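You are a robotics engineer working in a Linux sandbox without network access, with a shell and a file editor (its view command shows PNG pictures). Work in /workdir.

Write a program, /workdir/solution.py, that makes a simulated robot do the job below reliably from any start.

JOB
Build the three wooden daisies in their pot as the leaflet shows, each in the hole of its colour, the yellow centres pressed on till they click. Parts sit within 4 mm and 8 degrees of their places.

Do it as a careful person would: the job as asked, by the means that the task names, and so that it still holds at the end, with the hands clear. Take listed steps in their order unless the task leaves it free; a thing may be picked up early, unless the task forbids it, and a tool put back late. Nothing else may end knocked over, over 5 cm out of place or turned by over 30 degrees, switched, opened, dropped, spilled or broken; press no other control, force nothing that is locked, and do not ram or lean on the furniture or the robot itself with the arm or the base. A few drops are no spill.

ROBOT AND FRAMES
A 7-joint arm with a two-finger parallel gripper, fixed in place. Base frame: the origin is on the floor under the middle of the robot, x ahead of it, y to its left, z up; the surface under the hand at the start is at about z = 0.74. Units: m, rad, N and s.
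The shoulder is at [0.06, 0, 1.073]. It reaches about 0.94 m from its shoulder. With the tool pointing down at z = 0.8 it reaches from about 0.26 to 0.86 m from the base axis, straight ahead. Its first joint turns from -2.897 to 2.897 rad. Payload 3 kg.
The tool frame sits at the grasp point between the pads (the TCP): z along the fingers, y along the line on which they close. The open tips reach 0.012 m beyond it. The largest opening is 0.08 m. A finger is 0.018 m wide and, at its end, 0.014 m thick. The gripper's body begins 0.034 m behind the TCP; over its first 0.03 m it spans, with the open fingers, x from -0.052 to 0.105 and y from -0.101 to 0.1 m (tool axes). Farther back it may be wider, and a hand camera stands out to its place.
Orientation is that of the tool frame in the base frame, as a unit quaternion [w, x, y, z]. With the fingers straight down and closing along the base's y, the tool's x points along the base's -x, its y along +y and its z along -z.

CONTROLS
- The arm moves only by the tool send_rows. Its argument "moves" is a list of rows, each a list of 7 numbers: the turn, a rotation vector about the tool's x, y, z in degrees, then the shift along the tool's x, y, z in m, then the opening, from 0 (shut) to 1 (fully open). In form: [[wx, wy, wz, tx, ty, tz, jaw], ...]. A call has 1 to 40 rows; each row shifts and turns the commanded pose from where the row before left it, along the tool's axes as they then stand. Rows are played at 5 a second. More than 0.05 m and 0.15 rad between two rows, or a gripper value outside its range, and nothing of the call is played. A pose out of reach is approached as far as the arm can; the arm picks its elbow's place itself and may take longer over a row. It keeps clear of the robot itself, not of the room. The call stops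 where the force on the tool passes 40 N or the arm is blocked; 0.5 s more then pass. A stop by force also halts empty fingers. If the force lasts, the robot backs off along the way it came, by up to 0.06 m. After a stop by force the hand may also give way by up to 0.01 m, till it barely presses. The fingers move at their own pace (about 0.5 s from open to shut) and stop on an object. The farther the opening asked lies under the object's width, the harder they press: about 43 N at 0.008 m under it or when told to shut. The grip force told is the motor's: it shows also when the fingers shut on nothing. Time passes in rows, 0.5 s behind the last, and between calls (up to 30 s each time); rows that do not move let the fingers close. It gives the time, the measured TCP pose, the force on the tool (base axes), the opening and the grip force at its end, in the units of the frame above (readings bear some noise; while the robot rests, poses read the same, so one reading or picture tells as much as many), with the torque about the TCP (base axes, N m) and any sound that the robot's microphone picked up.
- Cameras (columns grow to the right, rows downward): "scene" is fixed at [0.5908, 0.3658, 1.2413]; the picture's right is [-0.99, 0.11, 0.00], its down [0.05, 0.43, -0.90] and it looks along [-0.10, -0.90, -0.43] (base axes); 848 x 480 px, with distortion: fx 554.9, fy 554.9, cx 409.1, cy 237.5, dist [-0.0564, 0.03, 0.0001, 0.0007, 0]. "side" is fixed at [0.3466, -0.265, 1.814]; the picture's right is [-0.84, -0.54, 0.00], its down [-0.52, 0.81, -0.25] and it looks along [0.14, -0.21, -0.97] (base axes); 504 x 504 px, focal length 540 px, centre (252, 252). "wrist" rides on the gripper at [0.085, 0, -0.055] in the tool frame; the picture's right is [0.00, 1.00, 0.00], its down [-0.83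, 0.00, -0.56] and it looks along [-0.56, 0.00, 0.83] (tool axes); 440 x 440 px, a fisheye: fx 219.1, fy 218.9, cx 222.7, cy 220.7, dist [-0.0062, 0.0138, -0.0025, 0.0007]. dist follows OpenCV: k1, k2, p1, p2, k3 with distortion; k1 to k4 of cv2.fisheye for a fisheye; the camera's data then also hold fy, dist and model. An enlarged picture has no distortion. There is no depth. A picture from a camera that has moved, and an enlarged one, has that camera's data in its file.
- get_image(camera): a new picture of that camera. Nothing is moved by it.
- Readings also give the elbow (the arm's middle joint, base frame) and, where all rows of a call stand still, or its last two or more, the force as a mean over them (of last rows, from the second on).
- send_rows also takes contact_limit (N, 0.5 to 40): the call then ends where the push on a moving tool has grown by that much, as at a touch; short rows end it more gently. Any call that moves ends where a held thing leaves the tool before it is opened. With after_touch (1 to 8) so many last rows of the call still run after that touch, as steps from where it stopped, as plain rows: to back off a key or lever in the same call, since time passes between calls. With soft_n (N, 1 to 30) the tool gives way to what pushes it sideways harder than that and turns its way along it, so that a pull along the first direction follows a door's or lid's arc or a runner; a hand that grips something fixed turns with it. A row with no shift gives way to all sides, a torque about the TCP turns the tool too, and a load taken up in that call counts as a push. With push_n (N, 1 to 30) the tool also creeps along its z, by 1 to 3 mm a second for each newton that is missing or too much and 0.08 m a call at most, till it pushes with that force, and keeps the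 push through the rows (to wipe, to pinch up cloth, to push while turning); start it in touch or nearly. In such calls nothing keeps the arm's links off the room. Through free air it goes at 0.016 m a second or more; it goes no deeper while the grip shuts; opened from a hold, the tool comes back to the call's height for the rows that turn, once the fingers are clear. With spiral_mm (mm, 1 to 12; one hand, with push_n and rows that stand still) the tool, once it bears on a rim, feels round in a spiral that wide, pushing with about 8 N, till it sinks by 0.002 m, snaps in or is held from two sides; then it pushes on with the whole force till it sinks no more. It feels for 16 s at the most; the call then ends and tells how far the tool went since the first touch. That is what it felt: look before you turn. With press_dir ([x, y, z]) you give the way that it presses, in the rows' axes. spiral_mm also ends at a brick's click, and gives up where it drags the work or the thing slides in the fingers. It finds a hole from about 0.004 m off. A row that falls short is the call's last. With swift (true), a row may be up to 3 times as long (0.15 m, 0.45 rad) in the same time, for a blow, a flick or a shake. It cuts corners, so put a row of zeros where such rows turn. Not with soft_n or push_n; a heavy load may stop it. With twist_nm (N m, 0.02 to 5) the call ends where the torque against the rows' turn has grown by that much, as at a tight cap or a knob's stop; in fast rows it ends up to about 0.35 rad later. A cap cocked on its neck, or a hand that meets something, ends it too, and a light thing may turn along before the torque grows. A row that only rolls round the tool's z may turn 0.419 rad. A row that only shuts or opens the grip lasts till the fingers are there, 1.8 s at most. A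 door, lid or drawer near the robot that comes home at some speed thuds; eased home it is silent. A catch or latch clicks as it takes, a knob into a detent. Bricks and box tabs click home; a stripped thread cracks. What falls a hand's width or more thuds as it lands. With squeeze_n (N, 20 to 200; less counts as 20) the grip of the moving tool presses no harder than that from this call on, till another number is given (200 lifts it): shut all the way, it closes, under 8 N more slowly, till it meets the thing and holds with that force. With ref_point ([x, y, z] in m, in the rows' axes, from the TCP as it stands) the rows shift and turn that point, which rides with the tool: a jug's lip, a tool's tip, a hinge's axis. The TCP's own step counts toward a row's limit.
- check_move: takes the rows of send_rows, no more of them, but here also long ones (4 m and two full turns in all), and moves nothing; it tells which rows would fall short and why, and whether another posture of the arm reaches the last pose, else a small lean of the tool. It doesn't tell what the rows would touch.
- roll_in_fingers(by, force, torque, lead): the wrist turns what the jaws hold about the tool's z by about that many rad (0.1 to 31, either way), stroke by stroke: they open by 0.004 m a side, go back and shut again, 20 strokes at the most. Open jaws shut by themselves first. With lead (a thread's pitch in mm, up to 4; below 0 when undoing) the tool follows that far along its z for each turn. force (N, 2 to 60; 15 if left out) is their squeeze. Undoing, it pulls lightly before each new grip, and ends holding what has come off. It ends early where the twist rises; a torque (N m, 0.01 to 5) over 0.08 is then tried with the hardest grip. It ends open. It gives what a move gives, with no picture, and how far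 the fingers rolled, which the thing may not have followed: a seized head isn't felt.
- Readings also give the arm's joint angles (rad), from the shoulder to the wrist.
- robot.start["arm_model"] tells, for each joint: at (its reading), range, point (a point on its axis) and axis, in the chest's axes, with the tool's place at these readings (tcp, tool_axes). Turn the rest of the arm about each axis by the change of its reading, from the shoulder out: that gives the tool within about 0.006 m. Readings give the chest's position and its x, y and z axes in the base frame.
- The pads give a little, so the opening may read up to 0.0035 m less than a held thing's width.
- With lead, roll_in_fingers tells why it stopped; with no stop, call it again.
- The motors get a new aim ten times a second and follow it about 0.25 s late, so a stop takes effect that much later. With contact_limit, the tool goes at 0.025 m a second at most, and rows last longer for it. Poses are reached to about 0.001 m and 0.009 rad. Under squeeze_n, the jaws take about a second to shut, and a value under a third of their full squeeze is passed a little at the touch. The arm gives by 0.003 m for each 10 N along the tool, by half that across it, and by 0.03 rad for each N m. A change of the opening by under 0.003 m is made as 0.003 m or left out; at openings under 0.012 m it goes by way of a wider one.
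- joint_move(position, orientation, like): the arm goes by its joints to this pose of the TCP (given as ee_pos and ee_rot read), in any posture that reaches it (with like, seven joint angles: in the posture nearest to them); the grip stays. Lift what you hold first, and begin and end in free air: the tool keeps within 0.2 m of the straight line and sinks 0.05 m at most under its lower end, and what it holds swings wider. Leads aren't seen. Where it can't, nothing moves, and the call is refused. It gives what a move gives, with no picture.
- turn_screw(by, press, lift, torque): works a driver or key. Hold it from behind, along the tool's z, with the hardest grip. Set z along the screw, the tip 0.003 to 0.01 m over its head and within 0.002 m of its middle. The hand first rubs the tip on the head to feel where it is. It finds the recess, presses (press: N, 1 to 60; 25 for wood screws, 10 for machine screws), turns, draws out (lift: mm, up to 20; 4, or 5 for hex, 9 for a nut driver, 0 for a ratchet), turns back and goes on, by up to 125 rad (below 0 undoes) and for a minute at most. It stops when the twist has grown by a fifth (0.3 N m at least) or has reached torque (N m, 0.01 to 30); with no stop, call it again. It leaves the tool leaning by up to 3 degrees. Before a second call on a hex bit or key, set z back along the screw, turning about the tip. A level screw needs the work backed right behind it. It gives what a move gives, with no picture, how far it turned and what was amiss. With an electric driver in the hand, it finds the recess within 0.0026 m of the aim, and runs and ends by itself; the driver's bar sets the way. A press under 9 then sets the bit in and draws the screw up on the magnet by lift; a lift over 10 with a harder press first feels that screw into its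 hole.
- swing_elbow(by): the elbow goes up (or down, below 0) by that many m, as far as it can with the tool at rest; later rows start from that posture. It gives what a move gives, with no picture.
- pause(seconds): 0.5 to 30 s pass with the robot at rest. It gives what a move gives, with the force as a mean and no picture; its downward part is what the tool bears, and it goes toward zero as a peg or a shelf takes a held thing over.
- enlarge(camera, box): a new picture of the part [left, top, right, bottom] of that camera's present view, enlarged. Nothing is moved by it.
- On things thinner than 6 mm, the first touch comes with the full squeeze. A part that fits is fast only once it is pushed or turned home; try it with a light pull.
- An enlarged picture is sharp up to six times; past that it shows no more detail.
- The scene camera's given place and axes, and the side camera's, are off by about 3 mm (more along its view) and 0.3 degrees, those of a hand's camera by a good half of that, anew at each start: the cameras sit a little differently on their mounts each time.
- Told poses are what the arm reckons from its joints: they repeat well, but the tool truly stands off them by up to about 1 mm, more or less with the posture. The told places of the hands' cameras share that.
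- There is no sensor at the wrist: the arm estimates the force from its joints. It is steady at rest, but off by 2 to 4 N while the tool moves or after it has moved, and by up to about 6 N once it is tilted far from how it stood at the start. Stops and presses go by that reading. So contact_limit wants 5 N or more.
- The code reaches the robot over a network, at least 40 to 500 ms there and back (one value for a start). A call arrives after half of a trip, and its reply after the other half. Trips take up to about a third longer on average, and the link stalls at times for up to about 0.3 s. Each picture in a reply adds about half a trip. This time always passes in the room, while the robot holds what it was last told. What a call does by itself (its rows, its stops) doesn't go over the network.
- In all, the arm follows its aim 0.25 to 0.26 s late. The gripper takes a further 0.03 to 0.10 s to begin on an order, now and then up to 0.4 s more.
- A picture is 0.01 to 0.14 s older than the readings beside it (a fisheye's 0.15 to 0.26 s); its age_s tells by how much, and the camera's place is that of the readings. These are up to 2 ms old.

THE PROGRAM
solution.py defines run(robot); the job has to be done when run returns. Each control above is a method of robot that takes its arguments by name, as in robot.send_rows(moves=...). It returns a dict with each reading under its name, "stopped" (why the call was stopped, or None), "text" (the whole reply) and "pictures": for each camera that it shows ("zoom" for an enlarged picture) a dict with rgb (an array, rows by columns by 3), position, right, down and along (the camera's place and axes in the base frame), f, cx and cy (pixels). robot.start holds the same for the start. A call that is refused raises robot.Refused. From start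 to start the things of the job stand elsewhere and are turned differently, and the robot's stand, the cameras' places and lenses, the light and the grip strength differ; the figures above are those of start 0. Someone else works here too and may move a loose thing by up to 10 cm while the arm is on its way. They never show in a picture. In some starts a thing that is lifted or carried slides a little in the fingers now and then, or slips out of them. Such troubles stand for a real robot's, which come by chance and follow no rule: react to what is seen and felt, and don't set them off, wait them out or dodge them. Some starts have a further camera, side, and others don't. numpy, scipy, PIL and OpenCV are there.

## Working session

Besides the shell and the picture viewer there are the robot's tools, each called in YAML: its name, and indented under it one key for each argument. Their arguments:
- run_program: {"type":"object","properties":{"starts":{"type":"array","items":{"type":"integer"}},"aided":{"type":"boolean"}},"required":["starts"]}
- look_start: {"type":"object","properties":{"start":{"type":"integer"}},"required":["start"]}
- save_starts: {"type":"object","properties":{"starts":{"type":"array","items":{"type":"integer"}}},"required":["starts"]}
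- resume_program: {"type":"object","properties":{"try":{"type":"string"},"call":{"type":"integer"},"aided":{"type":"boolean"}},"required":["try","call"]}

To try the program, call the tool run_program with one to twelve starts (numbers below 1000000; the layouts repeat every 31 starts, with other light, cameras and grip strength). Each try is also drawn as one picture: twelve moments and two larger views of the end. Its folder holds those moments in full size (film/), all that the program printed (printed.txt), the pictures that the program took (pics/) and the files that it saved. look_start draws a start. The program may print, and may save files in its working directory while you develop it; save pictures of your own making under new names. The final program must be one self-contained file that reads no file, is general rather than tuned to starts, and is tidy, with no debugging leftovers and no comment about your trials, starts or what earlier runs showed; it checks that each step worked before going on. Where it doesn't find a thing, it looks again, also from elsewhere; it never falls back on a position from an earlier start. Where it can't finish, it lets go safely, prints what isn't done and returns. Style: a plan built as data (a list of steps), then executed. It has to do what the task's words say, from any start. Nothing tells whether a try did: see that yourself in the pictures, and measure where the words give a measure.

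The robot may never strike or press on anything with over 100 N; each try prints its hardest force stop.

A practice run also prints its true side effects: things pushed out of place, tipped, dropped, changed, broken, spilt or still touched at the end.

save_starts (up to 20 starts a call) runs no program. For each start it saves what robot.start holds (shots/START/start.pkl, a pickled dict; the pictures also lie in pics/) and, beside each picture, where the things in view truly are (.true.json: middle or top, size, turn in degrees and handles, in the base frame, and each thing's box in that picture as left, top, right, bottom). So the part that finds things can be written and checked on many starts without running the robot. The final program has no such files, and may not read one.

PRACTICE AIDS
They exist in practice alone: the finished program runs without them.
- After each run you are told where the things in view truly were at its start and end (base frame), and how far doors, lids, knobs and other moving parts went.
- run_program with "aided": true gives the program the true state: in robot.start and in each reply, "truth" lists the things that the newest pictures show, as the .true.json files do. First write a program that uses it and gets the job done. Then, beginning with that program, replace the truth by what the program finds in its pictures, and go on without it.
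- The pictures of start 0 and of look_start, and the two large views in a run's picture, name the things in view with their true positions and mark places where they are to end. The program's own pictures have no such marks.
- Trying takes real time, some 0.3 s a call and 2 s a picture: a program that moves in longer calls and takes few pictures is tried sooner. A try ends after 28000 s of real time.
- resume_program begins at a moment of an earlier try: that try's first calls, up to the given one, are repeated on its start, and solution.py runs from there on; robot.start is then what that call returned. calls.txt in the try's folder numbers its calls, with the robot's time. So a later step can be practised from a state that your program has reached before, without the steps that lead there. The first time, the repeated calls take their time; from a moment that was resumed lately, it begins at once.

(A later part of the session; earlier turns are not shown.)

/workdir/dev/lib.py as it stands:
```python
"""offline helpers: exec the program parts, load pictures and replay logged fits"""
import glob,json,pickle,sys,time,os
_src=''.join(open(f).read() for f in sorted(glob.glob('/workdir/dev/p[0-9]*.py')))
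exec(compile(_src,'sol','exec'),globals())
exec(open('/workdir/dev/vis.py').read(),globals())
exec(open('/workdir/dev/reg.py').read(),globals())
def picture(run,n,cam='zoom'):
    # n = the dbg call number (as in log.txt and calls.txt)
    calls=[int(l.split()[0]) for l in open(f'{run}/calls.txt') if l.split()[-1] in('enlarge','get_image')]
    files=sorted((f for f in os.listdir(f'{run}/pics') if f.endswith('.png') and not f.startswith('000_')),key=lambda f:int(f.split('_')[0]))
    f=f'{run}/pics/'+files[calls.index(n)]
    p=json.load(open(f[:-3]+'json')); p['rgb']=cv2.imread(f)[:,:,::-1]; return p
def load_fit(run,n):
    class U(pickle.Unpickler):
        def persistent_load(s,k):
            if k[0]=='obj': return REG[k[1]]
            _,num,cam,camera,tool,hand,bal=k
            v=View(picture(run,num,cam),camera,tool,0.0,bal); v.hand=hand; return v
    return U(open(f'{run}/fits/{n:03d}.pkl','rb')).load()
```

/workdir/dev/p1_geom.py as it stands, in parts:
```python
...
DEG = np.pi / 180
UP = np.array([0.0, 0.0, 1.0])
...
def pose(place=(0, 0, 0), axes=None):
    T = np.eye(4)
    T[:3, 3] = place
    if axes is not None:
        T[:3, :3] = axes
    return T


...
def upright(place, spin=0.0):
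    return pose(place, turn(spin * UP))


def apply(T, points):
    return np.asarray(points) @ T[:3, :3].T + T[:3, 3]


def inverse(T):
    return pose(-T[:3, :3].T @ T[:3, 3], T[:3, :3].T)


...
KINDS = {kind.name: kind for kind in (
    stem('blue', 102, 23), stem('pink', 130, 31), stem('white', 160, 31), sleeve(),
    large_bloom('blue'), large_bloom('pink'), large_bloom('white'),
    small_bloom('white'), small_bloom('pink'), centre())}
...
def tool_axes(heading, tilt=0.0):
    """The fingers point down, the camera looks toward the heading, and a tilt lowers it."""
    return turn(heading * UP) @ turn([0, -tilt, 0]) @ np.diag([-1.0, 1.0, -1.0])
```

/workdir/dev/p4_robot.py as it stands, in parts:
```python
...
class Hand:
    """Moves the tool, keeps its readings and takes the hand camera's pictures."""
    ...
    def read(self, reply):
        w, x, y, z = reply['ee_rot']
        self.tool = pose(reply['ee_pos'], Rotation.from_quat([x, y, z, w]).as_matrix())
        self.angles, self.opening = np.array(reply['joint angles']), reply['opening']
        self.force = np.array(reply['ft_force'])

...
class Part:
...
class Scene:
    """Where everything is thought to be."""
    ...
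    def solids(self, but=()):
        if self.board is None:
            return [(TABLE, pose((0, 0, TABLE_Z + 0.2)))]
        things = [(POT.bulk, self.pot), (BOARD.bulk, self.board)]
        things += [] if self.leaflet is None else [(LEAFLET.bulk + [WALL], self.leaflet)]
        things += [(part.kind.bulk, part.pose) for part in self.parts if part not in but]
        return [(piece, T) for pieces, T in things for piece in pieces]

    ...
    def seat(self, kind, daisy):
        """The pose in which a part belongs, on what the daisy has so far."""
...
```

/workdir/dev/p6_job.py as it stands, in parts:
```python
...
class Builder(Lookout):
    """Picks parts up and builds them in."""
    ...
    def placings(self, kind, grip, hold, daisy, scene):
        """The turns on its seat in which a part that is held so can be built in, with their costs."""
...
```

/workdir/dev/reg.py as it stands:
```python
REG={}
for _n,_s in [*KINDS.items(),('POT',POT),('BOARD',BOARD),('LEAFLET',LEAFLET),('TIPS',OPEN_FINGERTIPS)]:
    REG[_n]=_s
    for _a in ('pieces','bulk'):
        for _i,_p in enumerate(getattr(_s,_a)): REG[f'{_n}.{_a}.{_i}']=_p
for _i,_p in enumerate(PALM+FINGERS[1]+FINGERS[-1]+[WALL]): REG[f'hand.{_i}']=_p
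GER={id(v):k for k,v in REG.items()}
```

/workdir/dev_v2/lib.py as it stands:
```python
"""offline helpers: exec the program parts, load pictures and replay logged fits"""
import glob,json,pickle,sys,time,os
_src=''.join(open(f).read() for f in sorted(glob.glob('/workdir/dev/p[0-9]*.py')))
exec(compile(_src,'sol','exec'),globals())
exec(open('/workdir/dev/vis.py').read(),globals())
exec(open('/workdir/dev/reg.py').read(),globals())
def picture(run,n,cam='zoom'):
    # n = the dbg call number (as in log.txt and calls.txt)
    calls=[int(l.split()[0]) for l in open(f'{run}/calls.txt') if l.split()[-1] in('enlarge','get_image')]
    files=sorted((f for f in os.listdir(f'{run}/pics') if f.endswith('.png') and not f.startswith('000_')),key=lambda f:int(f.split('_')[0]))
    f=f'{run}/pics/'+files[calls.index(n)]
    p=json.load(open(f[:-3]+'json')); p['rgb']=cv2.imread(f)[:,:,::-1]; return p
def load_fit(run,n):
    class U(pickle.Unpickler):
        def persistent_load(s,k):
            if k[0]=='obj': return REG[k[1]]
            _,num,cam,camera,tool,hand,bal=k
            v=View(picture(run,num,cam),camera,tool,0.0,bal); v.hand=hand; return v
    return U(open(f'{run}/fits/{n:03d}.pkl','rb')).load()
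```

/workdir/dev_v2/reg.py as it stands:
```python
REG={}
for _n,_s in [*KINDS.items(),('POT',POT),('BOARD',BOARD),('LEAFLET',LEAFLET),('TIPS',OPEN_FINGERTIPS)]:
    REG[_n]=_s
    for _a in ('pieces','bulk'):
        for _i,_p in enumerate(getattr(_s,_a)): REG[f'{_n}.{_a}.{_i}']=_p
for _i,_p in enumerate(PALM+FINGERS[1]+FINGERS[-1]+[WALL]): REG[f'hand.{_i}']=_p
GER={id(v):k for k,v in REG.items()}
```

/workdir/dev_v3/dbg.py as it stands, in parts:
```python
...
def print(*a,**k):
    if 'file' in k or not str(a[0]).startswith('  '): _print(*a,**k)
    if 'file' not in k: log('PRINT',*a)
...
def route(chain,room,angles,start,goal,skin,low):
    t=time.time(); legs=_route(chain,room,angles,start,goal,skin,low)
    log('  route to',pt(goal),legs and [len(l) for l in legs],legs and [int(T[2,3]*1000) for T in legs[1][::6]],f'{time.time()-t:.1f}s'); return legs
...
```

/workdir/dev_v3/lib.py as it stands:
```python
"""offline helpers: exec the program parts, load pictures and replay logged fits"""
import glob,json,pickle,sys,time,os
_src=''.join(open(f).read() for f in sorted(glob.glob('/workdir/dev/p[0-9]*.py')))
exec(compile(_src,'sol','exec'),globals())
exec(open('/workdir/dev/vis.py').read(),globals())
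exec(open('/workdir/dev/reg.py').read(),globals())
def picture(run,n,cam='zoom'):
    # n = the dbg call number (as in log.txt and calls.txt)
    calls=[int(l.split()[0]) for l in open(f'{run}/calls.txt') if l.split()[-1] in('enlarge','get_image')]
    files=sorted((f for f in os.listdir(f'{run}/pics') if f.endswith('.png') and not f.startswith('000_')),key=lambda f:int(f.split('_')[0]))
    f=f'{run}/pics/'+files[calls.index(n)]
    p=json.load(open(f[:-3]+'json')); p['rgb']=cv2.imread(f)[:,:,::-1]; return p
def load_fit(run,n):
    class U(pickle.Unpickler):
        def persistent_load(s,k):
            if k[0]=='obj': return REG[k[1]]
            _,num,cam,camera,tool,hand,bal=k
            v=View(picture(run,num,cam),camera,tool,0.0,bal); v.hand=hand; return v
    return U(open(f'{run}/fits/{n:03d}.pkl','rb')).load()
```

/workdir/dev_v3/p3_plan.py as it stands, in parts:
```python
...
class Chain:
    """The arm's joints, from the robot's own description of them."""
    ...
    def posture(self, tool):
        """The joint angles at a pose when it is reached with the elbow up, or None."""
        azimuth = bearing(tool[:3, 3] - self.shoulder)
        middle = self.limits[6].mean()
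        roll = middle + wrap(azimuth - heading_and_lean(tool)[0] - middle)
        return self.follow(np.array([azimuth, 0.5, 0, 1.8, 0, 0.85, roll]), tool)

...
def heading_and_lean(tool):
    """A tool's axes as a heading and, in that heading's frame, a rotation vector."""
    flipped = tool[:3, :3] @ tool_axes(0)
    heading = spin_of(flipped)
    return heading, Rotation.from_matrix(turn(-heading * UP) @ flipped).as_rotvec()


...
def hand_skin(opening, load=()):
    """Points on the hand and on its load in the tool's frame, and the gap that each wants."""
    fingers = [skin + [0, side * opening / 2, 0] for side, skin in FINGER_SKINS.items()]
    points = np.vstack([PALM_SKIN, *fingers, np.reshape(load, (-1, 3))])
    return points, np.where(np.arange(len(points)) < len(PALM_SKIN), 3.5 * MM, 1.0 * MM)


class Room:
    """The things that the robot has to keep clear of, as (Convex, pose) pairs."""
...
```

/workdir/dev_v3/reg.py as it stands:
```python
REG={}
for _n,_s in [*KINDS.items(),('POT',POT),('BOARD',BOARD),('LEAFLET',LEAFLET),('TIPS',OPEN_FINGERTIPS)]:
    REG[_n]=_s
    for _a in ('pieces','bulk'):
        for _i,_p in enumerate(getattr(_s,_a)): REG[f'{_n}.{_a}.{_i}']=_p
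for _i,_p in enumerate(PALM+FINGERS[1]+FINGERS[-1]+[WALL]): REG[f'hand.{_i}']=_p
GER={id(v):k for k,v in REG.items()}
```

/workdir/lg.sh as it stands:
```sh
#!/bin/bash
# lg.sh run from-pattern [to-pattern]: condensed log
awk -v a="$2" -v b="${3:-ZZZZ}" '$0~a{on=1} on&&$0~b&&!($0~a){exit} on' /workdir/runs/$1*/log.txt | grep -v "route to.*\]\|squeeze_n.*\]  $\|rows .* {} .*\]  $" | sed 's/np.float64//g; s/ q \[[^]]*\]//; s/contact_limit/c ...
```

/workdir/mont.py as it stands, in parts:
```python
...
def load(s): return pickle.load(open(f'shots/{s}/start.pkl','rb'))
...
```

```bash
cd /workdir && W=200 ./lg.sh 018_start11 "SABOTAGE drop" | grep -v "pic#\|-> None\|nudge\|rows" | head -30; echo ======; W=200 ./lg.sh 018_start12 "SABOTAGE drop" | grep -v "pic#\|nudge" | head -22;  echo ======; W=200 ./lg.sh 018_start5 "STEP mount the leaf sleeve of the white" | grep -v "pic#\|nudge\|rows" | sed -n 8,24p
```

```text
[ 170 c68] SABOTAGE drop blue stem at 11/24 [668.7 49.4 893.6]
[ 176 c71] PRINT mount the blue stem of the blue daisy: the arm stopped on its way: the held thing left the tool
[ 187 c79] fit#35 refit blue stem n=2 score 0.61 [668.6 56.5 751.4] lean 91.1 spin 87.0 moved [-0.06 0.04 0.21] [ 0.07 0.16 -0.98] err [-0.65 -0.74 -2.55] (yaw 175.0 tilt 90)
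[ 188 c79] fit#36 refit blue stem n=2 score 0.57 [667.1 56.8 756.7] lean 93.9 spin 86.1 moved [-0.5 -0.17 2.41] [0.94 2.82 0.01] err [-1.35 -0.62 0.26] (yaw 175.0 tilt 90)
[ 188 c79] identify green 2 at [-128.51 21.85 8. ] area 785 len 79 -> blue stem 1.1s
[ 189 c79] choices blue stem [-139.88 25.1 4.38] 12 [(11.6, 90, 1), (11.7, -98, 1), (12.2, 90, 1), (12.2, -105, 1)] 1.0s
[ 194 c82] fit#37 refit blue stem n=1 score 0.63 [669.6 55.5 754.6] lean 92.0 spin 84.4 moved [ 2.41 -1.33 -2.09] [-1.1 -1.91 -0.58] err [ 0.08 -1.76 -0.14] (yaw 175.0 tilt 90)
[ 209 c93] fit#38 measure_hold blue stem held n=1 score 0.57 [69.9 -0.15 11.83] moved [ 0.06 -0.03 0.32] [-0.06 -0.39 0.02] err [-0.27 -1.19 -0.15] (yaw 176.0 tilt 90)
[ 220 c98] fit#39 refit blue stem n=1 score 0.65 [573.8 107.9 753.8] lean 91.5 spin -179.9 moved [0.2 0.11 0.94] [0.34 1.48 0.09] err [ 0.77 -1.08 -0.5 ] (yaw -90.0 tilt 90)
[ 221 c98] choices blue stem [-140.41 -124.78 3.62] 20 [(11.2, -98, 1), (11.5, 98, 1), (11.8, -90, 1), (11.8, -98, 1)] 0.9s
[ 222 c99] swing [503.5 107.7 794.6] None
[ 228 c102] fit#40 refit blue stem n=1 score 0.67 [573.3 107.7 751.4] lean 89.8 spin -179.6 moved [-0.42 -0.19 -2.46] [ 0. -1.64 0.33] err [ 0.33 -1.27 -1.49] (yaw -90.0 tilt 90)
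[ 228 c102] fit#41 refit blue stem n=1 score 0.66 [572.3 107.7 752. ] lean 88.9 spin -179.6 moved [ 1.1 -0.02 -0.85] [ 0.02 -0.89 0.04] err [-0.72 -1.22 -0.03] (yaw -90.0 tilt 90)
[ 236 c108] fit#42 measure_hold blue stem held n=1 score 0.59 [-69.61 -0.33 2.38] moved [-0.75 -0.11 -0.22] [-0.04 0.22 0. ] err [-0.8 -1.91 -0.27] (yaw -90.0 tilt 90)
[ 243 c113] fit#43 refit blue stem n=1 score 0.67 [574.3 106.7 751.1] lean 89.8 spin -179.8 moved [ 0.79 -0.49 -1.81] [-0.12 -0.2 0.36] err [ 0.34 -1.09 -1.75] (yaw -90.0 tilt 90)
[ 243 c113] fit#44 refit blue stem n=1 score 0.65 [573.1 106.7 751.9] lean 88.7 spin -179.8 moved [ 1.28 -0.02 -1. ] [ 0.02 -1.06 0.02] err [-0.87 -1.03 -0. ] (yaw -90.0 tilt 90)
[ 244 c113] choices blue stem [-139.47 -125.42 4.12] 30 [(11.4, -98, 1), (11.5, -105, 1), (11.7, 98, 1), (11.8, 105, 1)] 1.2s
[ 248 c116] fit#45 refit blue stem n=1 score 0.68 [574.4 106.6 751.3] lean 89.6 spin -179.6 moved [ 1.27 -0.11 -0.53] [-0.02 0.9 0.17] err [ 0.39 -1.16 -1.33] (yaw -90.0 tilt 90)
[ 248 c116] fit#46 refit blue stem n=1 score 0.66 [573.4 106.6 752. ] lean 88.7 spin -179.6 moved [ 1.06 -0.02 -0.84] [ 0.01 -0.88 0.01] err [-0.61 -1.12 0.15] (yaw -90.0 tilt 90)
[ 257 c122] fit#47 measure_hold blue stem held n=1 score 0.60 [-70.01 -0.4 1.72] moved [-0.62 -0.42 0.35] [ 0.19 0.17 -0. ] err [-0.62 -1.26 -0.23] (yaw -90.0 tilt 90)
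[ 264 c127] fit#48 refit blue stem n=1 score 0.67 [574. 107.8 751. ] lean 89.6 spin 179.9 moved [ 0.48 0.15 -1.87] [-0. -0.36 0.27] err [ 0.03 -1.35 -1.67] (yaw -90.0 tilt 90)
[ 264 c127] fit#49 refit blue stem n=1 score 0.65 [572.8 107.8 751.8] lean 88.5 spin 179.9 moved [ 1.3 0. -1.03] [ 0.01 -1.09 0. ] err [-1.21 -1.32 0.13] (yaw -90.0 tilt 90)
[ 266 c127] choices blue stem [-140.17 -125.76 4.25] 30 [(11.5, -98, 1), (11.6, -105, 1), (11.7, -112, 1), (11.8, 98, 1)] 1.4s
[ 269 c130] fit#50 refit blue stem n=1 score 0.67 [574. 107.9 751.2] lean 89.6 spin -179.9 moved [ 1.23 0.13 -0.66] [-0.03 1.07 0.19] err [ 0.01 -1.21 -1.48] (yaw -90.0 tilt 90)
[ 269 c130] fit#51 refit blue stem n=1 score 0.65 [572.9 107.9 751.9] lean 88.6 spin -179.9 moved [ 1.21 0. -0.93] [ 0.01 -0.99 0.01] err [-1.11 -1.19 0.16] (yaw -90.0 tilt 90)
[ 282 c139] fit#52 measure_hold blue stem held n=1 score 0.55 [-70.82 -0.57 0.92] moved [-0.07 -0.83 0.01] [ 0.55 0.04 -0.01] err [-1.56 -1.08 0.03] (yaw -91.0 tilt 90)
[ 290 c144] fit#53 refit blue stem n=1 score 0.67 [574.2 108. 751.2] lean 89.6 spin 179.8 moved [ 0.67 0.46 -1.67] [-0.23 -0.39 0.25] err [ 0.22 -1.24 -1.44] (yaw -90.0 tilt 90)
[ 290 c144] fit#54 refit blue stem n=1 score 0.66 [573.1 108. 752. ] lean 88.7 spin 179.8 moved [ 1.17 0.01 -0.91] [ 0.01 -0.96 0.03] err [-0.92 -1.22 0.16] (yaw -90.0 tilt 90)
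[ 290 c144] PRINT mount the blue stem of the blue daisy: no grasp of the blue stem will do
[ 294 c145] choices blue stem [-140.27 -125.47 4.28] 30 [(11.5, -98, 1), (11.6, -105, 1), (11.7, 98, 1), (11.8, -90, 1)] 2.5s
======
[ 182 c86] SABOTAGE drop pink stem at 5/26 [780. 197.5 884.9]
[ 189 c89] PRINT mount the pink stem of the pink daisy: the arm stopped on its way: the held thing left the tool
[ 201 c99] identify green 2 at [-210.13 89.22 8. ] area 1087 len 109 -> None 0.5s
[ 205 c99] fit#37 refit leaf sleeve n=2 score 0.60 [723.3 204.6 755.1] lean 89.8 spin -140.2 moved [ 0. 0.01 -0.04] [ 0.2 -0.02 -0.05] err [-0.09 0.55 -1.86] (yaw 40.0 tilt 90)
[ 205 c99] fit#38 refit leaf sleeve n=2 score 0.59 [723.2 204.5 756.5] lean 90.1 spin -140.2 moved [-0.04 0.31 -0.03] [ 0.27 0.01 -0.04] err [-0.14 0.43 -0.5 ] (yaw 40.0 tilt 90)
[ 205 c99] identify green 2 at [-195.63 16.49 8. ] area 747 len 53 -> leaf sleeve 4.3s
[ 231 c113] identify green 2 at [-204.84 94.09 8. ] area 1179 len 107 -> None 0.4s
[ 249 c124] fit#40 refit pink stem n=2 score 0.33 [744.6 242.8 747.4] lean 83.3 spin 15.2 moved [ 0.03 -0.22 0.14] [-0.04 0.01 0.43] err [ 7.48 31.39 -22.02] (yaw -58.0 tilt 90)
[ 249 c124] fit#41 refit pink stem n=2 score 0.34 [744.2 233.9 754.1] lean 84.8 spin 16.8 moved [ 0.07 -2.1 1.72] [-1.86 1.26 0.19] err [ 6.42 24.21 -17. ] (yaw -58.0 tilt 90)
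[ 249 c124] identify green 2 at [-236.51 86.48 8. ] area 1388 len 110 -> None 0.5s
[ 249 c124] fit#43 refit pink stem n=1 score 0.53 [755.7 196.9 754.8] lean 84.4 spin 28.5 moved [-1.48 0.63 2.28] [ 0.29 0.69 -0.77] err [ 12.69 -4.03 -15.9 ] (yaw -58.0 tilt 90)
[ 249 c124] identify green 1 at [-204.42 99.02 8. ] area 1242 len 109 -> pink stem 0.2s
[ 250 c124] choices pink stem [-215.04 109.93 12.55] 0 [] 0.2s
[ 250 c124] PRINT mount the pink stem of the pink daisy: no pink stem can be reached
[ 260 c131] identify green 2 at [-204.69 94.63 8. ] area 1224 len 111 -> None 0.4s
[ 279 c145] identify green 2 at [-205.07 94.36 8. ] area 1186 len 108 -> None 0.4s
[ 281 c146] PRINT mount the pink stem of the pink daisy: the arm stopped on its way: it fell short
[ 293 c153] identify green 2 at [-205.05 94.32 8. ] area 1215 len 111 -> None 0.7s
[ 312 c167] identify green 2 at [-205.19 94.55 8. ] area 1170 len 108 -> None 0.4s
[ 327 c178] fit#48 refit pink stem n=2 score 0.33 [744.6 244.7 745.9] lean 83.0 spin 35.7 moved [ 0.05 -0.2 -0.02] [-0.06 -0.06 1.09] err [ 7.6 32.83 -23.11] (yaw -58.0 tilt 90)
[ 327 c178] fit#49 refit pink stem n=2 score 0.34 [744.1 233.6 754.6] lean 84.9 spin 38.0 moved [ 0.11 -2.31 2.22] [-1.65 2.38 0.37] err [ 6.26 24.01 -16.62] (yaw -58.0 tilt 90)
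[ 327 c178] identify green 2 at [-236.03 85.96 8. ] area 1346 len 109 -> None 0.6s
======
[ 587 c249] fit#64 refit leaf sleeve n=3 score 0.67 [656.7 111.4 811.8] lean 90.3 spin 152.0 moved [ 0.24 -0.18 -0.35] [ 0.13 -0.01 -0.12] err [-0.14 -0.18 -1.22] (yaw -28.0 tilt 90)
[ 587 c249] identify green 3 at [ -6.84 -37.59 64. ] area 590 len 48 -> leaf sleeve 3.5s
[ 587 c249] choices leaf sleeve [ -5.67 -36.84 63.08] 0 [] 0.2s
[ 587 c249] PRINT mount the leaf sleeve of the white daisy: no leaf sleeve can be reached
[ 608 c263] fit#65 refit leaf sleeve n=3 score 0.66 [656.9 111.2 811.9] lean 90.3 spin 152.0 moved [ 0.2 -0.28 -0.54] [ 0.11 0.02 -0.1 ] err [ 0.02 -0.35 -1.17] (yaw -28.0 tilt 90)
[ 608 c263] identify green 3 at [ -6.39 -37.06 64. ] area 601 len 49 -> leaf sleeve 3.6s
[ 608 c263] choices leaf sleeve [ -5.51 -36.69 63.12] 0 [] 0.2s
[ 608 c263] PRINT mount the leaf sleeve of the white daisy: no leaf sleeve can be reached
[ 631 c277] fit#66 refit leaf sleeve n=3 score 0.67 [656.9 111.3 811.9] lean 90.3 spin 152.0 moved [ 0.2 -0.2 -0.23] [ 0.09 0.04 -0.16] err [ 0.01 -0.21 -1.13] (yaw -28.0 tilt 90)
[ 631 c277] identify green 3 at [ -6.75 -37.49 64. ] area 583 len 48 -> leaf sleeve 4.0s
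[ 631 c277] choices leaf sleeve [ -5.65 -36.7 63.16] 0 [] 0.3s
[ 631 c277] PRINT mount the leaf sleeve of the white daisy: no leaf sleeve can be reached
[ 655 c291] fit#67 refit leaf sleeve n=3 score 0.67 [656.8 111.4 812.2] lean 90.3 spin 152.0 moved [ 0.16 -0.25 -0.42] [ 0.19 0.01 -0.14] err [-0.08 -0.11 -0.91] (yaw -28.0 tilt 90)
[ 655 c291] identify green 3 at [ -6.63 -37.38 64. ] area 583 len 48 -> leaf sleeve 4.2s
[ 655 c291] choices leaf sleeve [ -5.75 -36.78 63.38] 0 [] 0.3s
[ 655 c291] PRINT mount the leaf sleeve of the white daisy: no leaf sleeve can be reached
[ 677 c305] fit#68 refit leaf sleeve n=3 score 0.67 [656.8 111.4 812. ] lean 90.3 spin 152.0 moved [ 0.2 -0.22 -0.37] [ 0.09 0.01 -0.05] err [-0.02 -0.13 -1.04] (yaw -28.0 tilt 90)
```

```bash
cd /workdir && cat >> dev/lib.py <<'EOF'
def load_builder(run,call=None):
    calls=sorted(int(f[:-4]) for f in os.listdir(f'{run}/states'))
    d=pickle.load(open(f'{run}/states/{max(c for c in calls if call is None or c<=call)}.pkl','rb'))
    b=Builder.__new__(Builder); b.hand=Hand.__new__(Hand); b.hand.__dict__.update(d['hand']); b.hand.robot=None
    b.hand.chain=Chain.__new__(Chain); b.hand.chain.__dict__.update(d['chain']); b.hand.lens=dict(d['lens'],rgb=np.zeros((440,440,3),np.uint8))
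    b.scene=Scene(**d['scene'],parts=[Part(KINDS[n],T,da) for n,T,da in d['parts']]); b.load=b.grip=b.hold=b.last_seen=None
    return b
def pt(T):
    h,l=heading_and_lean(T); return f"{np.round(T[:3,3]*1000,1)} head {h/DEG:.0f} tilt {-l[1]/DEG:.0f} roll {l[0]/DEG:.0f}"
EOF
cat > /tmp/t.py <<'EOF'
exec(open('/workdir/dev/lib.py').read())
STEEPEST_PLACING=100*DEG
np.set_printoptions(precision=2)
for run,call,name,daisy in (('runs/018_start11',60,'blue stem','blue'),('runs/018_start3',150,'white stem','white'),('runs/018_start12',80,'pink stem','pink')):
    b=load_builder(run,call); k=KINDS[name]; print(run,[(p.kind.name,p.daisy) for p in b.scene.parts if p.kind.is_stem], b.hand.chain.limits.T)
    b.scene.parts=[p for p in b.scene.parts if p.kind is not k]
    for tilt in (-90,-75,-60,-45,45,60):
        hold=inverse(pose(k.grips[0].middle,tool_axes(0,tilt*DEG)))
        pl=b.placings(k,k.grips[0],hold,daisy,b.scene)
        out=[]
        for cost,spin in pl[:3]:
            tool=b.scene.seat(k,daisy)@upright(0.04*UP,spin)@inverse(hold)
            b.load,b.hold=k,hold
            start=pose((0.55,0.1,0.80),tool_axes(0,0)); ang=b.hand.chain.posture(start)
            legs=route(b.hand.chain,Room(b.scene.solids()),ang,start,tool,hand_skin(0.008,apply(hold,k.skin)),True)
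            out.append((round(cost,2),round(heading_and_lean(tool)[0]/DEG),bool(legs),b.hand.chain.posture(tool).round(1).tolist()))
        print(tilt,len(pl),out)
EOF
python3 /tmp/t.py 2>&1 | sed 's/np.float64//g'
```

```text
runs/018_start11 [('white stem', None), ('pink stem', None), ('blue stem', None)] [[-2.86 -1.73 -2.86  0.56 -2.86 -0.58 -3.65]
 [ 2.86  1.73  2.86  3.04  2.86  3.12  2.08]]
-90 5 [((0.34), -90, True, [-0.8, 0.8, 0.4, 1.8, 1.0, 1.7, 0.6]), ((0.38), -105, True, [-0.9, 0.7, 0.4, 2.0, 1.2, 1.5, 0.5]), ((0.42), -120, True, [-1.0, 0.7, 0.6, 2.1, 1.4, 1.3, 0.4])]
-75 14 [((0.15), -60, True, [-0.5, 0.9, 0.2, 1.4, 0.6, 1.9, 0.6]), ((0.19), -75, True, [-0.7, 0.8, 0.3, 1.6, 0.7, 1.7, 0.7]), ((0.2), -45, True, [-0.4, 1.1, 0.2, 1.1, 0.5, 2.2, 0.5])]
-60 19 [((0.03), 15, True, [0.0, 0.9, -0.1, 1.2, -0.2, 2.0, -0.3]), ((0.03), 0, True, [-0.1, 1.0, -0.0, 1.1, -0.1, 2.1, -0.1]), ((0.04), 30, True, [0.1, 0.9, -0.1, 1.3, -0.4, 1.9, -0.5])]
-45 20 [((0.03), 15, True, [0.0, 0.7, -0.1, 1.5, -0.2, 1.7, -0.3]), ((0.03), 0, True, [-0.1, 0.7, -0.0, 1.4, -0.1, 1.7, -0.1]), ((0.03), 30, True, [0.1, 0.7, -0.1, 1.6, -0.3, 1.6, -0.4])]
45 14 [((0.17), 135, True, [-0.3, 0.7, 0.1, 1.6, 0.3, 1.6, -2.7]), ((0.17), 120, True, [-0.4, 0.6, 0.2, 1.7, 0.4, 1.4, -2.6]), ((0.18), 150, True, [-0.3, 0.7, 0.1, 1.5, 0.2, 1.7, -2.9])]
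60 11 [((0.17), 135, True, [-0.4, 0.8, 0.1, 1.4, 0.4, 1.9, -2.7]), ((0.18), 150, True, [-0.3, 0.9, 0.1, 1.2, 0.2, 2.0, -2.8]), ((0.18), 120, True, [-0.5, 0.7, 0.2, 1.6, 0.5, 1.7, -2.6])]
runs/018_start3 [('white stem', None), ('blue stem', 'blue'), ('pink stem', 'pink')] [[-2.86 -1.73 -2.86  0.56 -2.86 -0.58 -3.65]
 [ 2.86  1.73  2.86  3.04  2.86  3.12  2.08]]
-90 3 [((0.14), 76, True, [0.7, 1.1, -0.4, 1.1, -0.8, 2.1, -0.9]), ((0.26), -59, True, [-0.4, 1.0, 0.4, 1.2, 0.9, 1.9, 0.9]), ((0.3), -74, True, [-0.5, 0.9, 0.4, 1.6, 1.0, 1.7, 0.8])]
-75 7 [((0.1), 76, True, [0.7, 1.0, -0.3, 1.2, -0.7, 1.9, -0.8]), ((0.19), -44, True, [-0.2, 1.1, 0.3, 1.0, 0.7, 2.1, 0.8]), ((0.22), -59, True, [-0.3, 0.9, 0.3, 1.3, 0.8, 1.8, 0.8])]
-60 9 [((0.05), 61, True, [0.5, 1.0, -0.2, 1.0, -0.5, 2.0, -0.7]), ((0.07), 76, True, [0.6, 0.8, -0.2, 1.4, -0.6, 1.7, -0.8]), ((0.16), -44, True, [-0.2, 0.9, 0.2, 1.2, 0.5, 1.9, 0.7])]
-45 19 [((0.02), 31, False, [0.3, 1.0, -0.1, 0.9, -0.2, 2.0, -0.3]), ((0.03), 46, False, [0.4, 0.9, -0.1, 1.1, -0.3, 1.9, -0.5]), ((0.04), 61, False, [0.5, 0.8, -0.1, 1.3, -0.4, 1.7, -0.7])]
45 15 [((0.15), 136, True, [-0.1, 0.7, 0.2, 1.4, 0.4, 1.6, -2.4]), ((0.15), 151, True, [-0.0, 0.8, 0.1, 1.2, 0.3, 1.8, -2.6]), ((0.16), 121, True, [-0.2, 0.6, 0.2, 1.6, 0.6, 1.4, -2.3])]
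60 9 [((0.17), 136, True, [-0.2, 0.9, 0.2, 1.2, 0.5, 1.9, -2.4]), ((0.19), 121, True, [-0.2, 0.7, 0.3, 1.5, 0.7, 1.6, -2.3]), ((0.23), 106, True, [-0.3, 0.6, 0.3, 1.7, 0.8, 1.4, -2.3])]
runs/018_start12 [('white stem', None), ('pink stem', None), ('blue stem', 'blue')] [[-2.86 -1.73 -2.86  0.56 -2.86 -0.58 -3.65]
 [ 2.86  1.73  2.86  3.04  2.86  3.12  2.08]]
-90 6 [((0.14), 75, True, [0.7, 1.1, -0.4, 1.3, -0.8, 1.9, -0.8]), ((0.18), 90, True, [0.8, 0.9, -0.4, 1.6, -1.0, 1.7, -0.7]), ((0.26), 105, True, [0.9, 0.8, -0.5, 1.8, -1.2, 1.4, -0.6])]
-75 6 [((0.11), 75, True, [0.6, 0.9, -0.3, 1.4, -0.8, 1.8, -0.8]), ((0.16), 90, True, [0.7, 0.8, -0.4, 1.7, -0.9, 1.5, -0.8]), ((0.23), 105, True, [0.8, 0.7, -0.4, 1.9, -1.1, 1.3, -0.7])]
-60 8 [((0.04), 45, True, [0.4, 1.0, -0.2, 1.0, -0.4, 2.0, -0.6]), ((0.06), 60, True, [0.5, 0.9, -0.2, 1.3, -0.5, 1.8, -0.7]), ((0.08), 75, True, [0.5, 0.7, -0.3, 1.5, -0.7, 1.6, -0.8])]
-45 16 [((0.02), 30, True, [0.2, 0.9, -0.1, 1.2, -0.2, 1.8, -0.3]), ((0.03), 15, True, [0.1, 0.9, -0.0, 1.1, -0.1, 1.9, -0.1]), ((0.03), 45, True, [0.3, 0.8, -0.1, 1.3, -0.3, 1.7, -0.5])]
45 13 [((0.17), 165, True, [-0.0, 0.9, 0.1, 1.1, 0.2, 1.9, -2.9]), ((0.18), 105, True, [-0.3, 0.5, 0.3, 1.8, 0.6, 1.2, -2.3]), ((0.2), 180, True, [0.1, 0.9, 0.0, 1.1, 0.0, 1.9, -3.1])]
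60 1 [((1.06), 90, True, [-0.5, 0.6, 0.4, 1.9, 0.9, 1.2, -2.3])]
```

```bash
cd /workdir && wc -l dev/p*.py && cat dev/build.sh && cat dev/p1_geom.py
```

```text
  352 dev/p1_geom.py
  221 dev/p2_vision.py
  277 dev/p3_plan.py
  337 dev/p4_robot.py
  187 dev/p5_look.py
  621 dev/p6_job.py
 1995 total
#!/bin/bash
# usage: dev/build.sh [dbg] [extra file]
cd /workdir; cat dev/p[0-9]*.py $2 > solution.py; [ "$1" = dbg ] && cat dev/reg.py dev/dbg.py >> solution.py; python3 -c "import ast;ast.parse(open('solution.py').read())"; wc -l solution.py
"""Build the three wooden daisies in their pot, in the leaflet's order.

Every part is found by laying its drawing over the hand camera's pictures.
Grasps and paths are chosen against a model of the hand, the forearm and the
things on the table.  The job itself is the list PLAN near the end.
"""
import itertools
from dataclasses import dataclass, field, replace

import cv2
import numpy as np
from scipy.ndimage import maximum_filter1d
from scipy.spatial import ConvexHull
from scipy.spatial.transform import Rotation

MM = 0.001
DEG = np.pi / 180
UP = np.array([0.0, 0.0, 1.0])
TABLE_Z = 0.74


# ---------------------------------------------------------------- geometry

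def pose(place=(0, 0, 0), axes=None):
    T = np.eye(4)
    T[:3, 3] = place
    if axes is not None:
        T[:3, :3] = axes
    return T


def turn(vector):
    return cv2.Rodrigues(np.asarray(vector, float))[0]


def turn_between(A, B):
    """Rotation vector, in A's axes, from the axes of pose A to those of B."""
    return Rotation.from_matrix(A[:3, :3].T @ B[:3, :3]).as_rotvec()


def upright(place, spin=0.0):
    return pose(place, turn(spin * UP))


def apply(T, points):
    return np.asarray(points) @ T[:3, :3].T + T[:3, 3]


def inverse(T):
    return pose(-T[:3, :3].T @ T[:3, 3], T[:3, :3].T)


def shifted(T, by):
    return pose(T[:3, 3] + by, T[:3, :3])


def rigid(axes):
    """The rotation nearest to axes that were told in a few decimals."""
    return Rotation.from_matrix(np.array(axes, float).T).as_matrix()


def unit(v):
    return v / np.maximum(np.linalg.norm(v, axis=-1, keepdims=True), 1e-12)


def wrap(angle, period=2 * np.pi):
    return (angle + period / 2) % period - period / 2


def spin_of(T):
    return np.arctan2(T[1, 0] - T[0, 1], T[0, 0] + T[1, 1])


def lean_of(T):
    return np.arccos(np.clip(T[2, 2], -1, 1))


def bearing(vector):
    return np.arctan2(vector[1], vector[0])


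def level(angle):
    return np.array([np.cos(angle), np.sin(angle), 0.0])


def circle(radius, z, count):
    return np.array([radius * level(a) + z * UP for a in np.arange(count) * 2 * np.pi / count])


class Convex:
    """A convex solid, from its corners in mm."""

    def __init__(self, corners, colour=None):
        self.hull = ConvexHull(np.asarray(corners, float) * MM)
        self.corners = self.hull.points[self.hull.vertices]
        first = np.unique(self.hull.equations.round(5) + 0.0, axis=0, return_index=True)[1]
        self.planes = self.hull.equations[first]
        self.low, self.high = self.corners.min(0), self.corners.max(0)
        self.colour = colour

    def heights(self, points):
        return points @ self.planes[:, :3].T + self.planes[:, 3]

    def distance(self, points):
        """Signed distance, a little too small off the corners."""
        return self.heights(points).max(-1)

    def hides(self, eye, points, slack):
        """Which sight lines from the eye to the points pass deeper than slack through it."""
        a, b = self.heights(eye) + slack, self.heights(points) + slack
        cross = a / np.where(np.abs(a - b) < 1e-12, 1e-12, a - b)
        enter = np.where(a > 0, np.where(b > 0, 2.0, cross), 0.0).max(1)
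        leave = np.where((a <= 0) & (b > 0), cross, 1.0).min(1)
        return enter < leave

    def edges(self, spacing):
        """Rows of point, tangent and the normals of the two faces, along all edges."""
        rows, normals = [], self.hull.equations[:, :3]
        for i, neighbours in enumerate(self.hull.neighbors):
            for k, j in enumerate(neighbours):
                if j > i and normals[i] @ normals[j] < 0.99999:
                    a, b = self.hull.points[np.delete(self.hull.simplices[i], k)]
                    count = round(np.linalg.norm(b - a) / spacing + 0.1) or int(spacing > 2 * MM)
                    rows += [(a + (b - a) * (n + 0.5) / count, unit(b - a), normals[i], normals[j])
                             for n in range(count)]
        return np.array(rows)

    def skin(self, spacing):
        """Points all over the surface."""
        points = [self.corners]
        for a, b, c in self.hull.points[self.hull.simplices]:
            count = int(max(np.linalg.norm([b - a, c - a, c - b], axis=1)) / spacing * 2) + 1
            u, v = (m.ravel() / count for m in np.mgrid[:count + 1, :count + 1])
            points.append((a + np.outer(u, b - a) + np.outer(v, c - a))[u + v <= 1])
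        points = np.vstack(points)
        first = np.unique((points / spacing).round(), axis=0, return_index=True)[1]
        return points[np.union1d(first, np.arange(len(self.corners)))]


def block(xs, ys, zs, colour=None):
    return Convex(list(itertools.product(xs, ys, zs)), colour)


def turned(profile, colour=None, at=(0, 0), sides=32):
    """A solid of revolution from (radius, z) pairs."""
    return Convex(np.vstack([circle(r, z, sides) for r, z in profile]) + [*at, 0], colour)


def rod(radius, z0, z1, at=(0, 0)):
    """A coarse prism round a cylinder."""
    return turned([(radius * 1.035, z0), (radius * 1.035, z1)], at=at, sides=12)


def rim(radius, z, colour, at=(0, 0), facing=1, hole=False):
    """The edge of a disc or of a hole on a level face, in the rows of Convex.edges."""
    out = circle(1.0, 0.0, int(np.clip(8 * radius, 28, 120)))
    points = (out * radius + [*at, z]) * MM
    return np.stack([points, np.cross(UP, out), np.tile(facing * UP, (len(out), 1)),
                     -out if hole else out], 1), colour


class Shape:
    """What a thing looks like (pieces, rims) and the room that it takes (bulk)."""

    def __init__(self, pieces, rims=(), bulk=None, spacing=1.2 * MM):
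        self.pieces, self.bulk = pieces, bulk or pieces
        groups = []
        for piece in pieces:
            rows = piece.edges(spacing)
            for other in pieces:
                if other is not piece:
                    rows = rows[other.distance(rows[:, 0]) > 0.02 * MM]
            groups.append((rows, piece.colour))
        solid = sum(len(rows) for rows, _ in groups)
        groups += rims
        self.edges = np.concatenate([rows for rows, _ in groups])
        self.colours = np.array([colour or 'any' for rows, colour in groups for _ in rows])
        self.is_rim = np.arange(len(self.edges)) >= solid
        self.corners = np.vstack([piece.corners for piece in pieces] or [self.edges[:, 0]])
        self.middle = (self.corners.min(0) + self.corners.max(0)) / 2
        self.radius = np.linalg.norm(self.corners - self.middle, axis=1).max()


# ---------------------------------------------------------------- the kit, in mm

class Grip:
    """Where the pads can take a part.

    They are width apart and turned from the part's frame by one of the spins.  They touch it
    over the heights span, on lines that run along its axis and lie so far to the side.  The
    fingertips keep a gap from the floor.
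    """

    def __init__(self, width, span, spins=(0,), lines=(0,), gap=1.8, cost=0.0):
        self.width, self.gap, self.cost = width * MM, gap * MM, cost
        self.span, self.lines = np.multiply(span, MM), np.multiply(lines, MM)
        self.spins, self.middle = np.multiply(spins, DEG), self.span.mean() * UP


class Kind(Shape):
    """A loose part.  Its frame has z along its axis and the origin under its foot.

    order: how many times it repeats round the axis (0: round).  rests: the leans in which it
    can be set down, each with the tips from which it still falls into that lean (degrees).
    """

    def __init__(self, name, colour, order, pieces, rims, bulk, grips, rests):
        self.is_stem = name.endswith('stem')
        super().__init__(pieces, rims, bulk, (2.5 if self.is_stem else 1.2) * MM)
        self.name, self.colour, self.order = name, colour, order
        self.grips, self.rests = grips, rests
        self.height = self.corners[:, 2].max()
        self.skin = np.vstack([piece.skin(4 * MM) for piece in bulk])

    def spins(self):
        """The turns about the axis after which it looks the same."""
        return np.linspace(0, 2 * np.pi, self.order or 24, endpoint=False)


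def stem(colour, length, tip):
    neck = length - tip
    pieces = [turned([(3.2, 0), (4, 0.8), (4, neck - 0.1), (3.9, neck)], 'green'),
              turned([(2.5, neck + 0.05), (2.5, length - 0.8), (1.7, length)], colour)]
    kind = Kind(f'{colour} stem', 'green', 0, pieces, [], [rod(4, 0, neck), rod(2.5, neck, length)],
                [Grip(8, (neck - 18, neck), gap=1.1)], {90: (0,)})
    kind.neck = neck * MM
    kind.colours[kind.edges[:, 0, 2] > (length - 0.5) * MM] = 'any'
    return kind


def petals(count, half_outline, z0, z1, colour):
    flat = [(x, side * y) for x, y in half_outline for side in (1, -1)]
    corners = np.array([(x, y, z) for x, y in flat for z in (z0, z1)])
    return [Convex(corners @ turn(UP * 2 * np.pi * k / count).T, colour) for k in range(count)]


def large_bloom(colour):
    pieces = petals(10, [(0, 1.0), (20.8, 5.85), (25.3, 4.2), (27, 0)], 6.2, 14, colour)
    pieces.append(turned([(8, 0), (8, 6.2)], 'green'))
    rims = [rim(2.9, 14, colour, hole=True), rim(2.9, 0, 'green', facing=-1, hole=True)]
    return Kind(f'large {colour} bloom', colour, 10, pieces, rims, [rod(26.5, 6, 14), rod(8, 0, 6)],
                [Grip(51.4, (6, 14), lines=(-4.5, 4.5))], {0: (0, 13, 26)})


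def small_bloom(colour):
    pieces = petals(8, [(0, 1.1), (13.6, 4.75), (16.8, 3.45), (18, 0)], 0, 8, colour)
    rims = [rim(2.9, 8, colour, hole=True), rim(2.9, 0, colour, facing=-1, hole=True)]
    return Kind(f'small {colour} bloom', colour, 8, pieces, rims, [rod(17.5, 0, 8)],
                [Grip(33.7, (0, 8), spins=(22.5,), lines=(-3.5, 3.5))], {0: (0, 13, 26)})


def sleeve():
    root, along = np.array([7.0, 0, 5.0]), np.array([20.3, 0, 16.0])
    across, face = np.array([0, 6.4, 0]), 0.9 * np.cross(unit(along), [0, 1, 0])
    leaf = np.array([root + t * along + side * abs(np.sin(np.pi * t)) ** 0.87 * across + skin * face
                     for t in np.linspace(0, 1, 11) for side in (1, -1) for skin in (1, -1)])
    leaves = [Convex(leaf, 'green'), Convex(leaf * [-1, -1, 1], 'green')]
    tube = turned([(7.6, 0), (8, 0.4), (8, 25.6), (7.6, 26)], 'green')
    rims = [rim(4.5, 25.3, 'green', hole=True), rim(4.5, 0.7, 'green', facing=-1, hole=True)]
    by_tube = Grip(16, (11, 26), spins=range(-80, 100, 10))
    by_leaves = Grip(55.8, (17.5, 24.5), spins=(90,), cost=4.0)
    return Kind('leaf sleeve', 'green', 2, [tube] + leaves, rims, [rod(8, 0, 26)] + leaves,
                [by_tube, by_leaves], {0: (0, 9, 18), 90: (0,)})


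def centre():
    dome = turned([(8.55, 0), (9, 1), (9, 8.8), (7.4, 12.3), (4, 14.4), (0.1, 15)], 'yellow')
    rims = [rim(2.7, 0.7, 'yellow', facing=-1, hole=True)]
    return Kind('yellow centre', 'yellow', 0, [dome], rims,
                [turned([(9.3, 0), (9.3, 10), (4, 15)], sides=12)],
                [Grip(18, (1, 9))], {0: (0, 13, 26), 90: (0,)})


KINDS = {kind.name: kind for kind in (
    stem('blue', 102, 23), stem('pink', 130, 31), stem('white', 160, 31), sleeve(),
    large_bloom('blue'), large_bloom('pink'), large_bloom('white'),
    small_bloom('white'), small_bloom('pink'), centre())}

# The pot's frame lies in the middle of its top, with the white hole toward y.
HOLES = {colour: 40 * level(angle * DEG)[:2]
         for colour, angle in (('white', 90), ('pink', 210), ('blue', 330))}
LEAF_SPINS = {'blue': 0.0, 'pink': 60 * DEG, 'white': 120 * DEG}
HOLE_DEPTH = 24 * MM
POT_HEIGHT, POT_TOP_RADIUS = 56 * MM, 62 * MM
POT = Shape([], [rim(12.5, 0.3, colour, at) for colour, at in HOLES.items()]
            + [rim(4.5, 0.3, colour, at, hole=True) for colour, at in HOLES.items()]
            + [rim(59, 0, 'white', hole=True)],
            [turned([(66.5, -56), (66.5, -3), (63.5, 0)], sides=24)])

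# The board's frame lies in the middle of its top, with the rack toward -x and y.
BOARD_THICKNESS, RAIL_HEIGHT = 9 * MM, 6 * MM
POT_ON_BOARD = pose((0, -20 * MM, POT_HEIGHT))
RACK_SEATS = [np.array([x, 100, 4]) * MM for x in (-290, -220, -150)]
TABLE = block((-1200, 1200), (-500, 600), (-200, -9))
PLATE = block((-410, 410), (-170, 170), (-9, 0))
RACK = block((-308, -132), (85, 115), (0, 24))
RAILS = [block((x - 13.5, x + 13.5), (-38, 8), (0, 5.5)) for x in (160, 245)]
BOARD = Shape([PLATE, RACK], spacing=10 * MM, bulk=(
    [TABLE, PLATE, RACK] + [rod(3.5, 0, 12, (x, -10)) for x in (-290, -220, -150)]
    + [rod(2, 0, 12, (x, 85)) for x in (145, 235, 325)] + RAILS))

# The leaflet's frame lies on the table, under the middle of its lower edge.
LEAFLET_TOP = np.array([0, 148, 257])
SHEET = Convex([[x, y, 0] + k * LEAFLET_TOP for x in (-210, 210) for y in (0, 3) for k in (0, 1)],
               'white')
LEAFLET = Shape([SHEET], spacing=8 * MM,
                bulk=[SHEET, block((-210, 210), (0, 150), (0, 3))])
WALL = Convex(list(itertools.product((-900, 900), (175, 400), (0, 900))))


# ---------------------------------------------------------------- the hand, in mm

TIP_Z = 12.2 * MM
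PAD_Z, PAD_HALF = 3.4 * MM, 8.8 * MM
FULL_OPENING = 0.08
CAMERA_CORNERS = [(95, -48.5), (75, -62), (86, -79), (106, -65.5)]
PALM = [block((-21, 21), (-104, 104), (-100, -35)),
        block((-30, 30), (-90, 108), (-135, -100)),
        rod(45, -250, -100),
        block((-52, -30), (-18, 18), (-80, -42)),
        Convex([(x, y, z) for x, z in CAMERA_CORNERS for y in (-13, 13)]),
        Convex([(x, y, z + dz) for x, z in ((82, -70), (22, -94)) for y in (-6, 6) for dz in (-6, 6)])]
FINGERS = {side: [block((-8.9, 8.9), (0, side * 15), (-5.6, 12.2)),
                  Convex([(sx * x, side * y, z) for sx in (-1, 1) for x, y, z in (
                      (9, 8.5, -5.6), (9, 19, -5.6), (10.5, 26.5, -24), (10.5, 26.5, -37),
                      (10.5, 12, -37))])] for side in (1, -1)}


def finger_marks(side):
    """The edges of an open fingertip that the hand camera sees."""
    rows = []
    for ends in (((8.75, 40.5, 10.15), (8.75, 53, 10.15)), ((8.75, 49.55, 8), (8.75, 49.55, -4.5)),
                 ((8.75, 53.85, 9), (8.75, 54.3, -4.5)), ((8, 48.15, -5.25), (-8, 48.15, -5.25)),
                 ((-8.75, 40.5, -5.05), (-8.75, 47.5, -5.05))):
        a, b = np.array(ends) * [MM, side * MM, MM]
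        rows += [(a + t * (b - a), unit(b - a), (1, 0, 0), (0, side, 1))
                 for t in np.linspace(0, 1, 16)]
    return np.array(rows, float), None


OPEN_FINGERTIPS = Shape([], [finger_marks(1), finger_marks(-1)])


def hand_solids(tool, opening):
    """The parts of the hand that can hide something, each with its pose."""
    return [(PALM[0], tool)] + [(piece, tool @ pose((0, side * opening / 2, 0)))
                                for side, pieces in FINGERS.items() for piece in pieces]


def tool_axes(heading, tilt=0.0):
    """The fingers point down, the camera looks toward the heading, and a tilt lowers it."""
    return turn(heading * UP) @ turn([0, -tilt, 0]) @ np.diag([-1.0, 1.0, -1.0])
```

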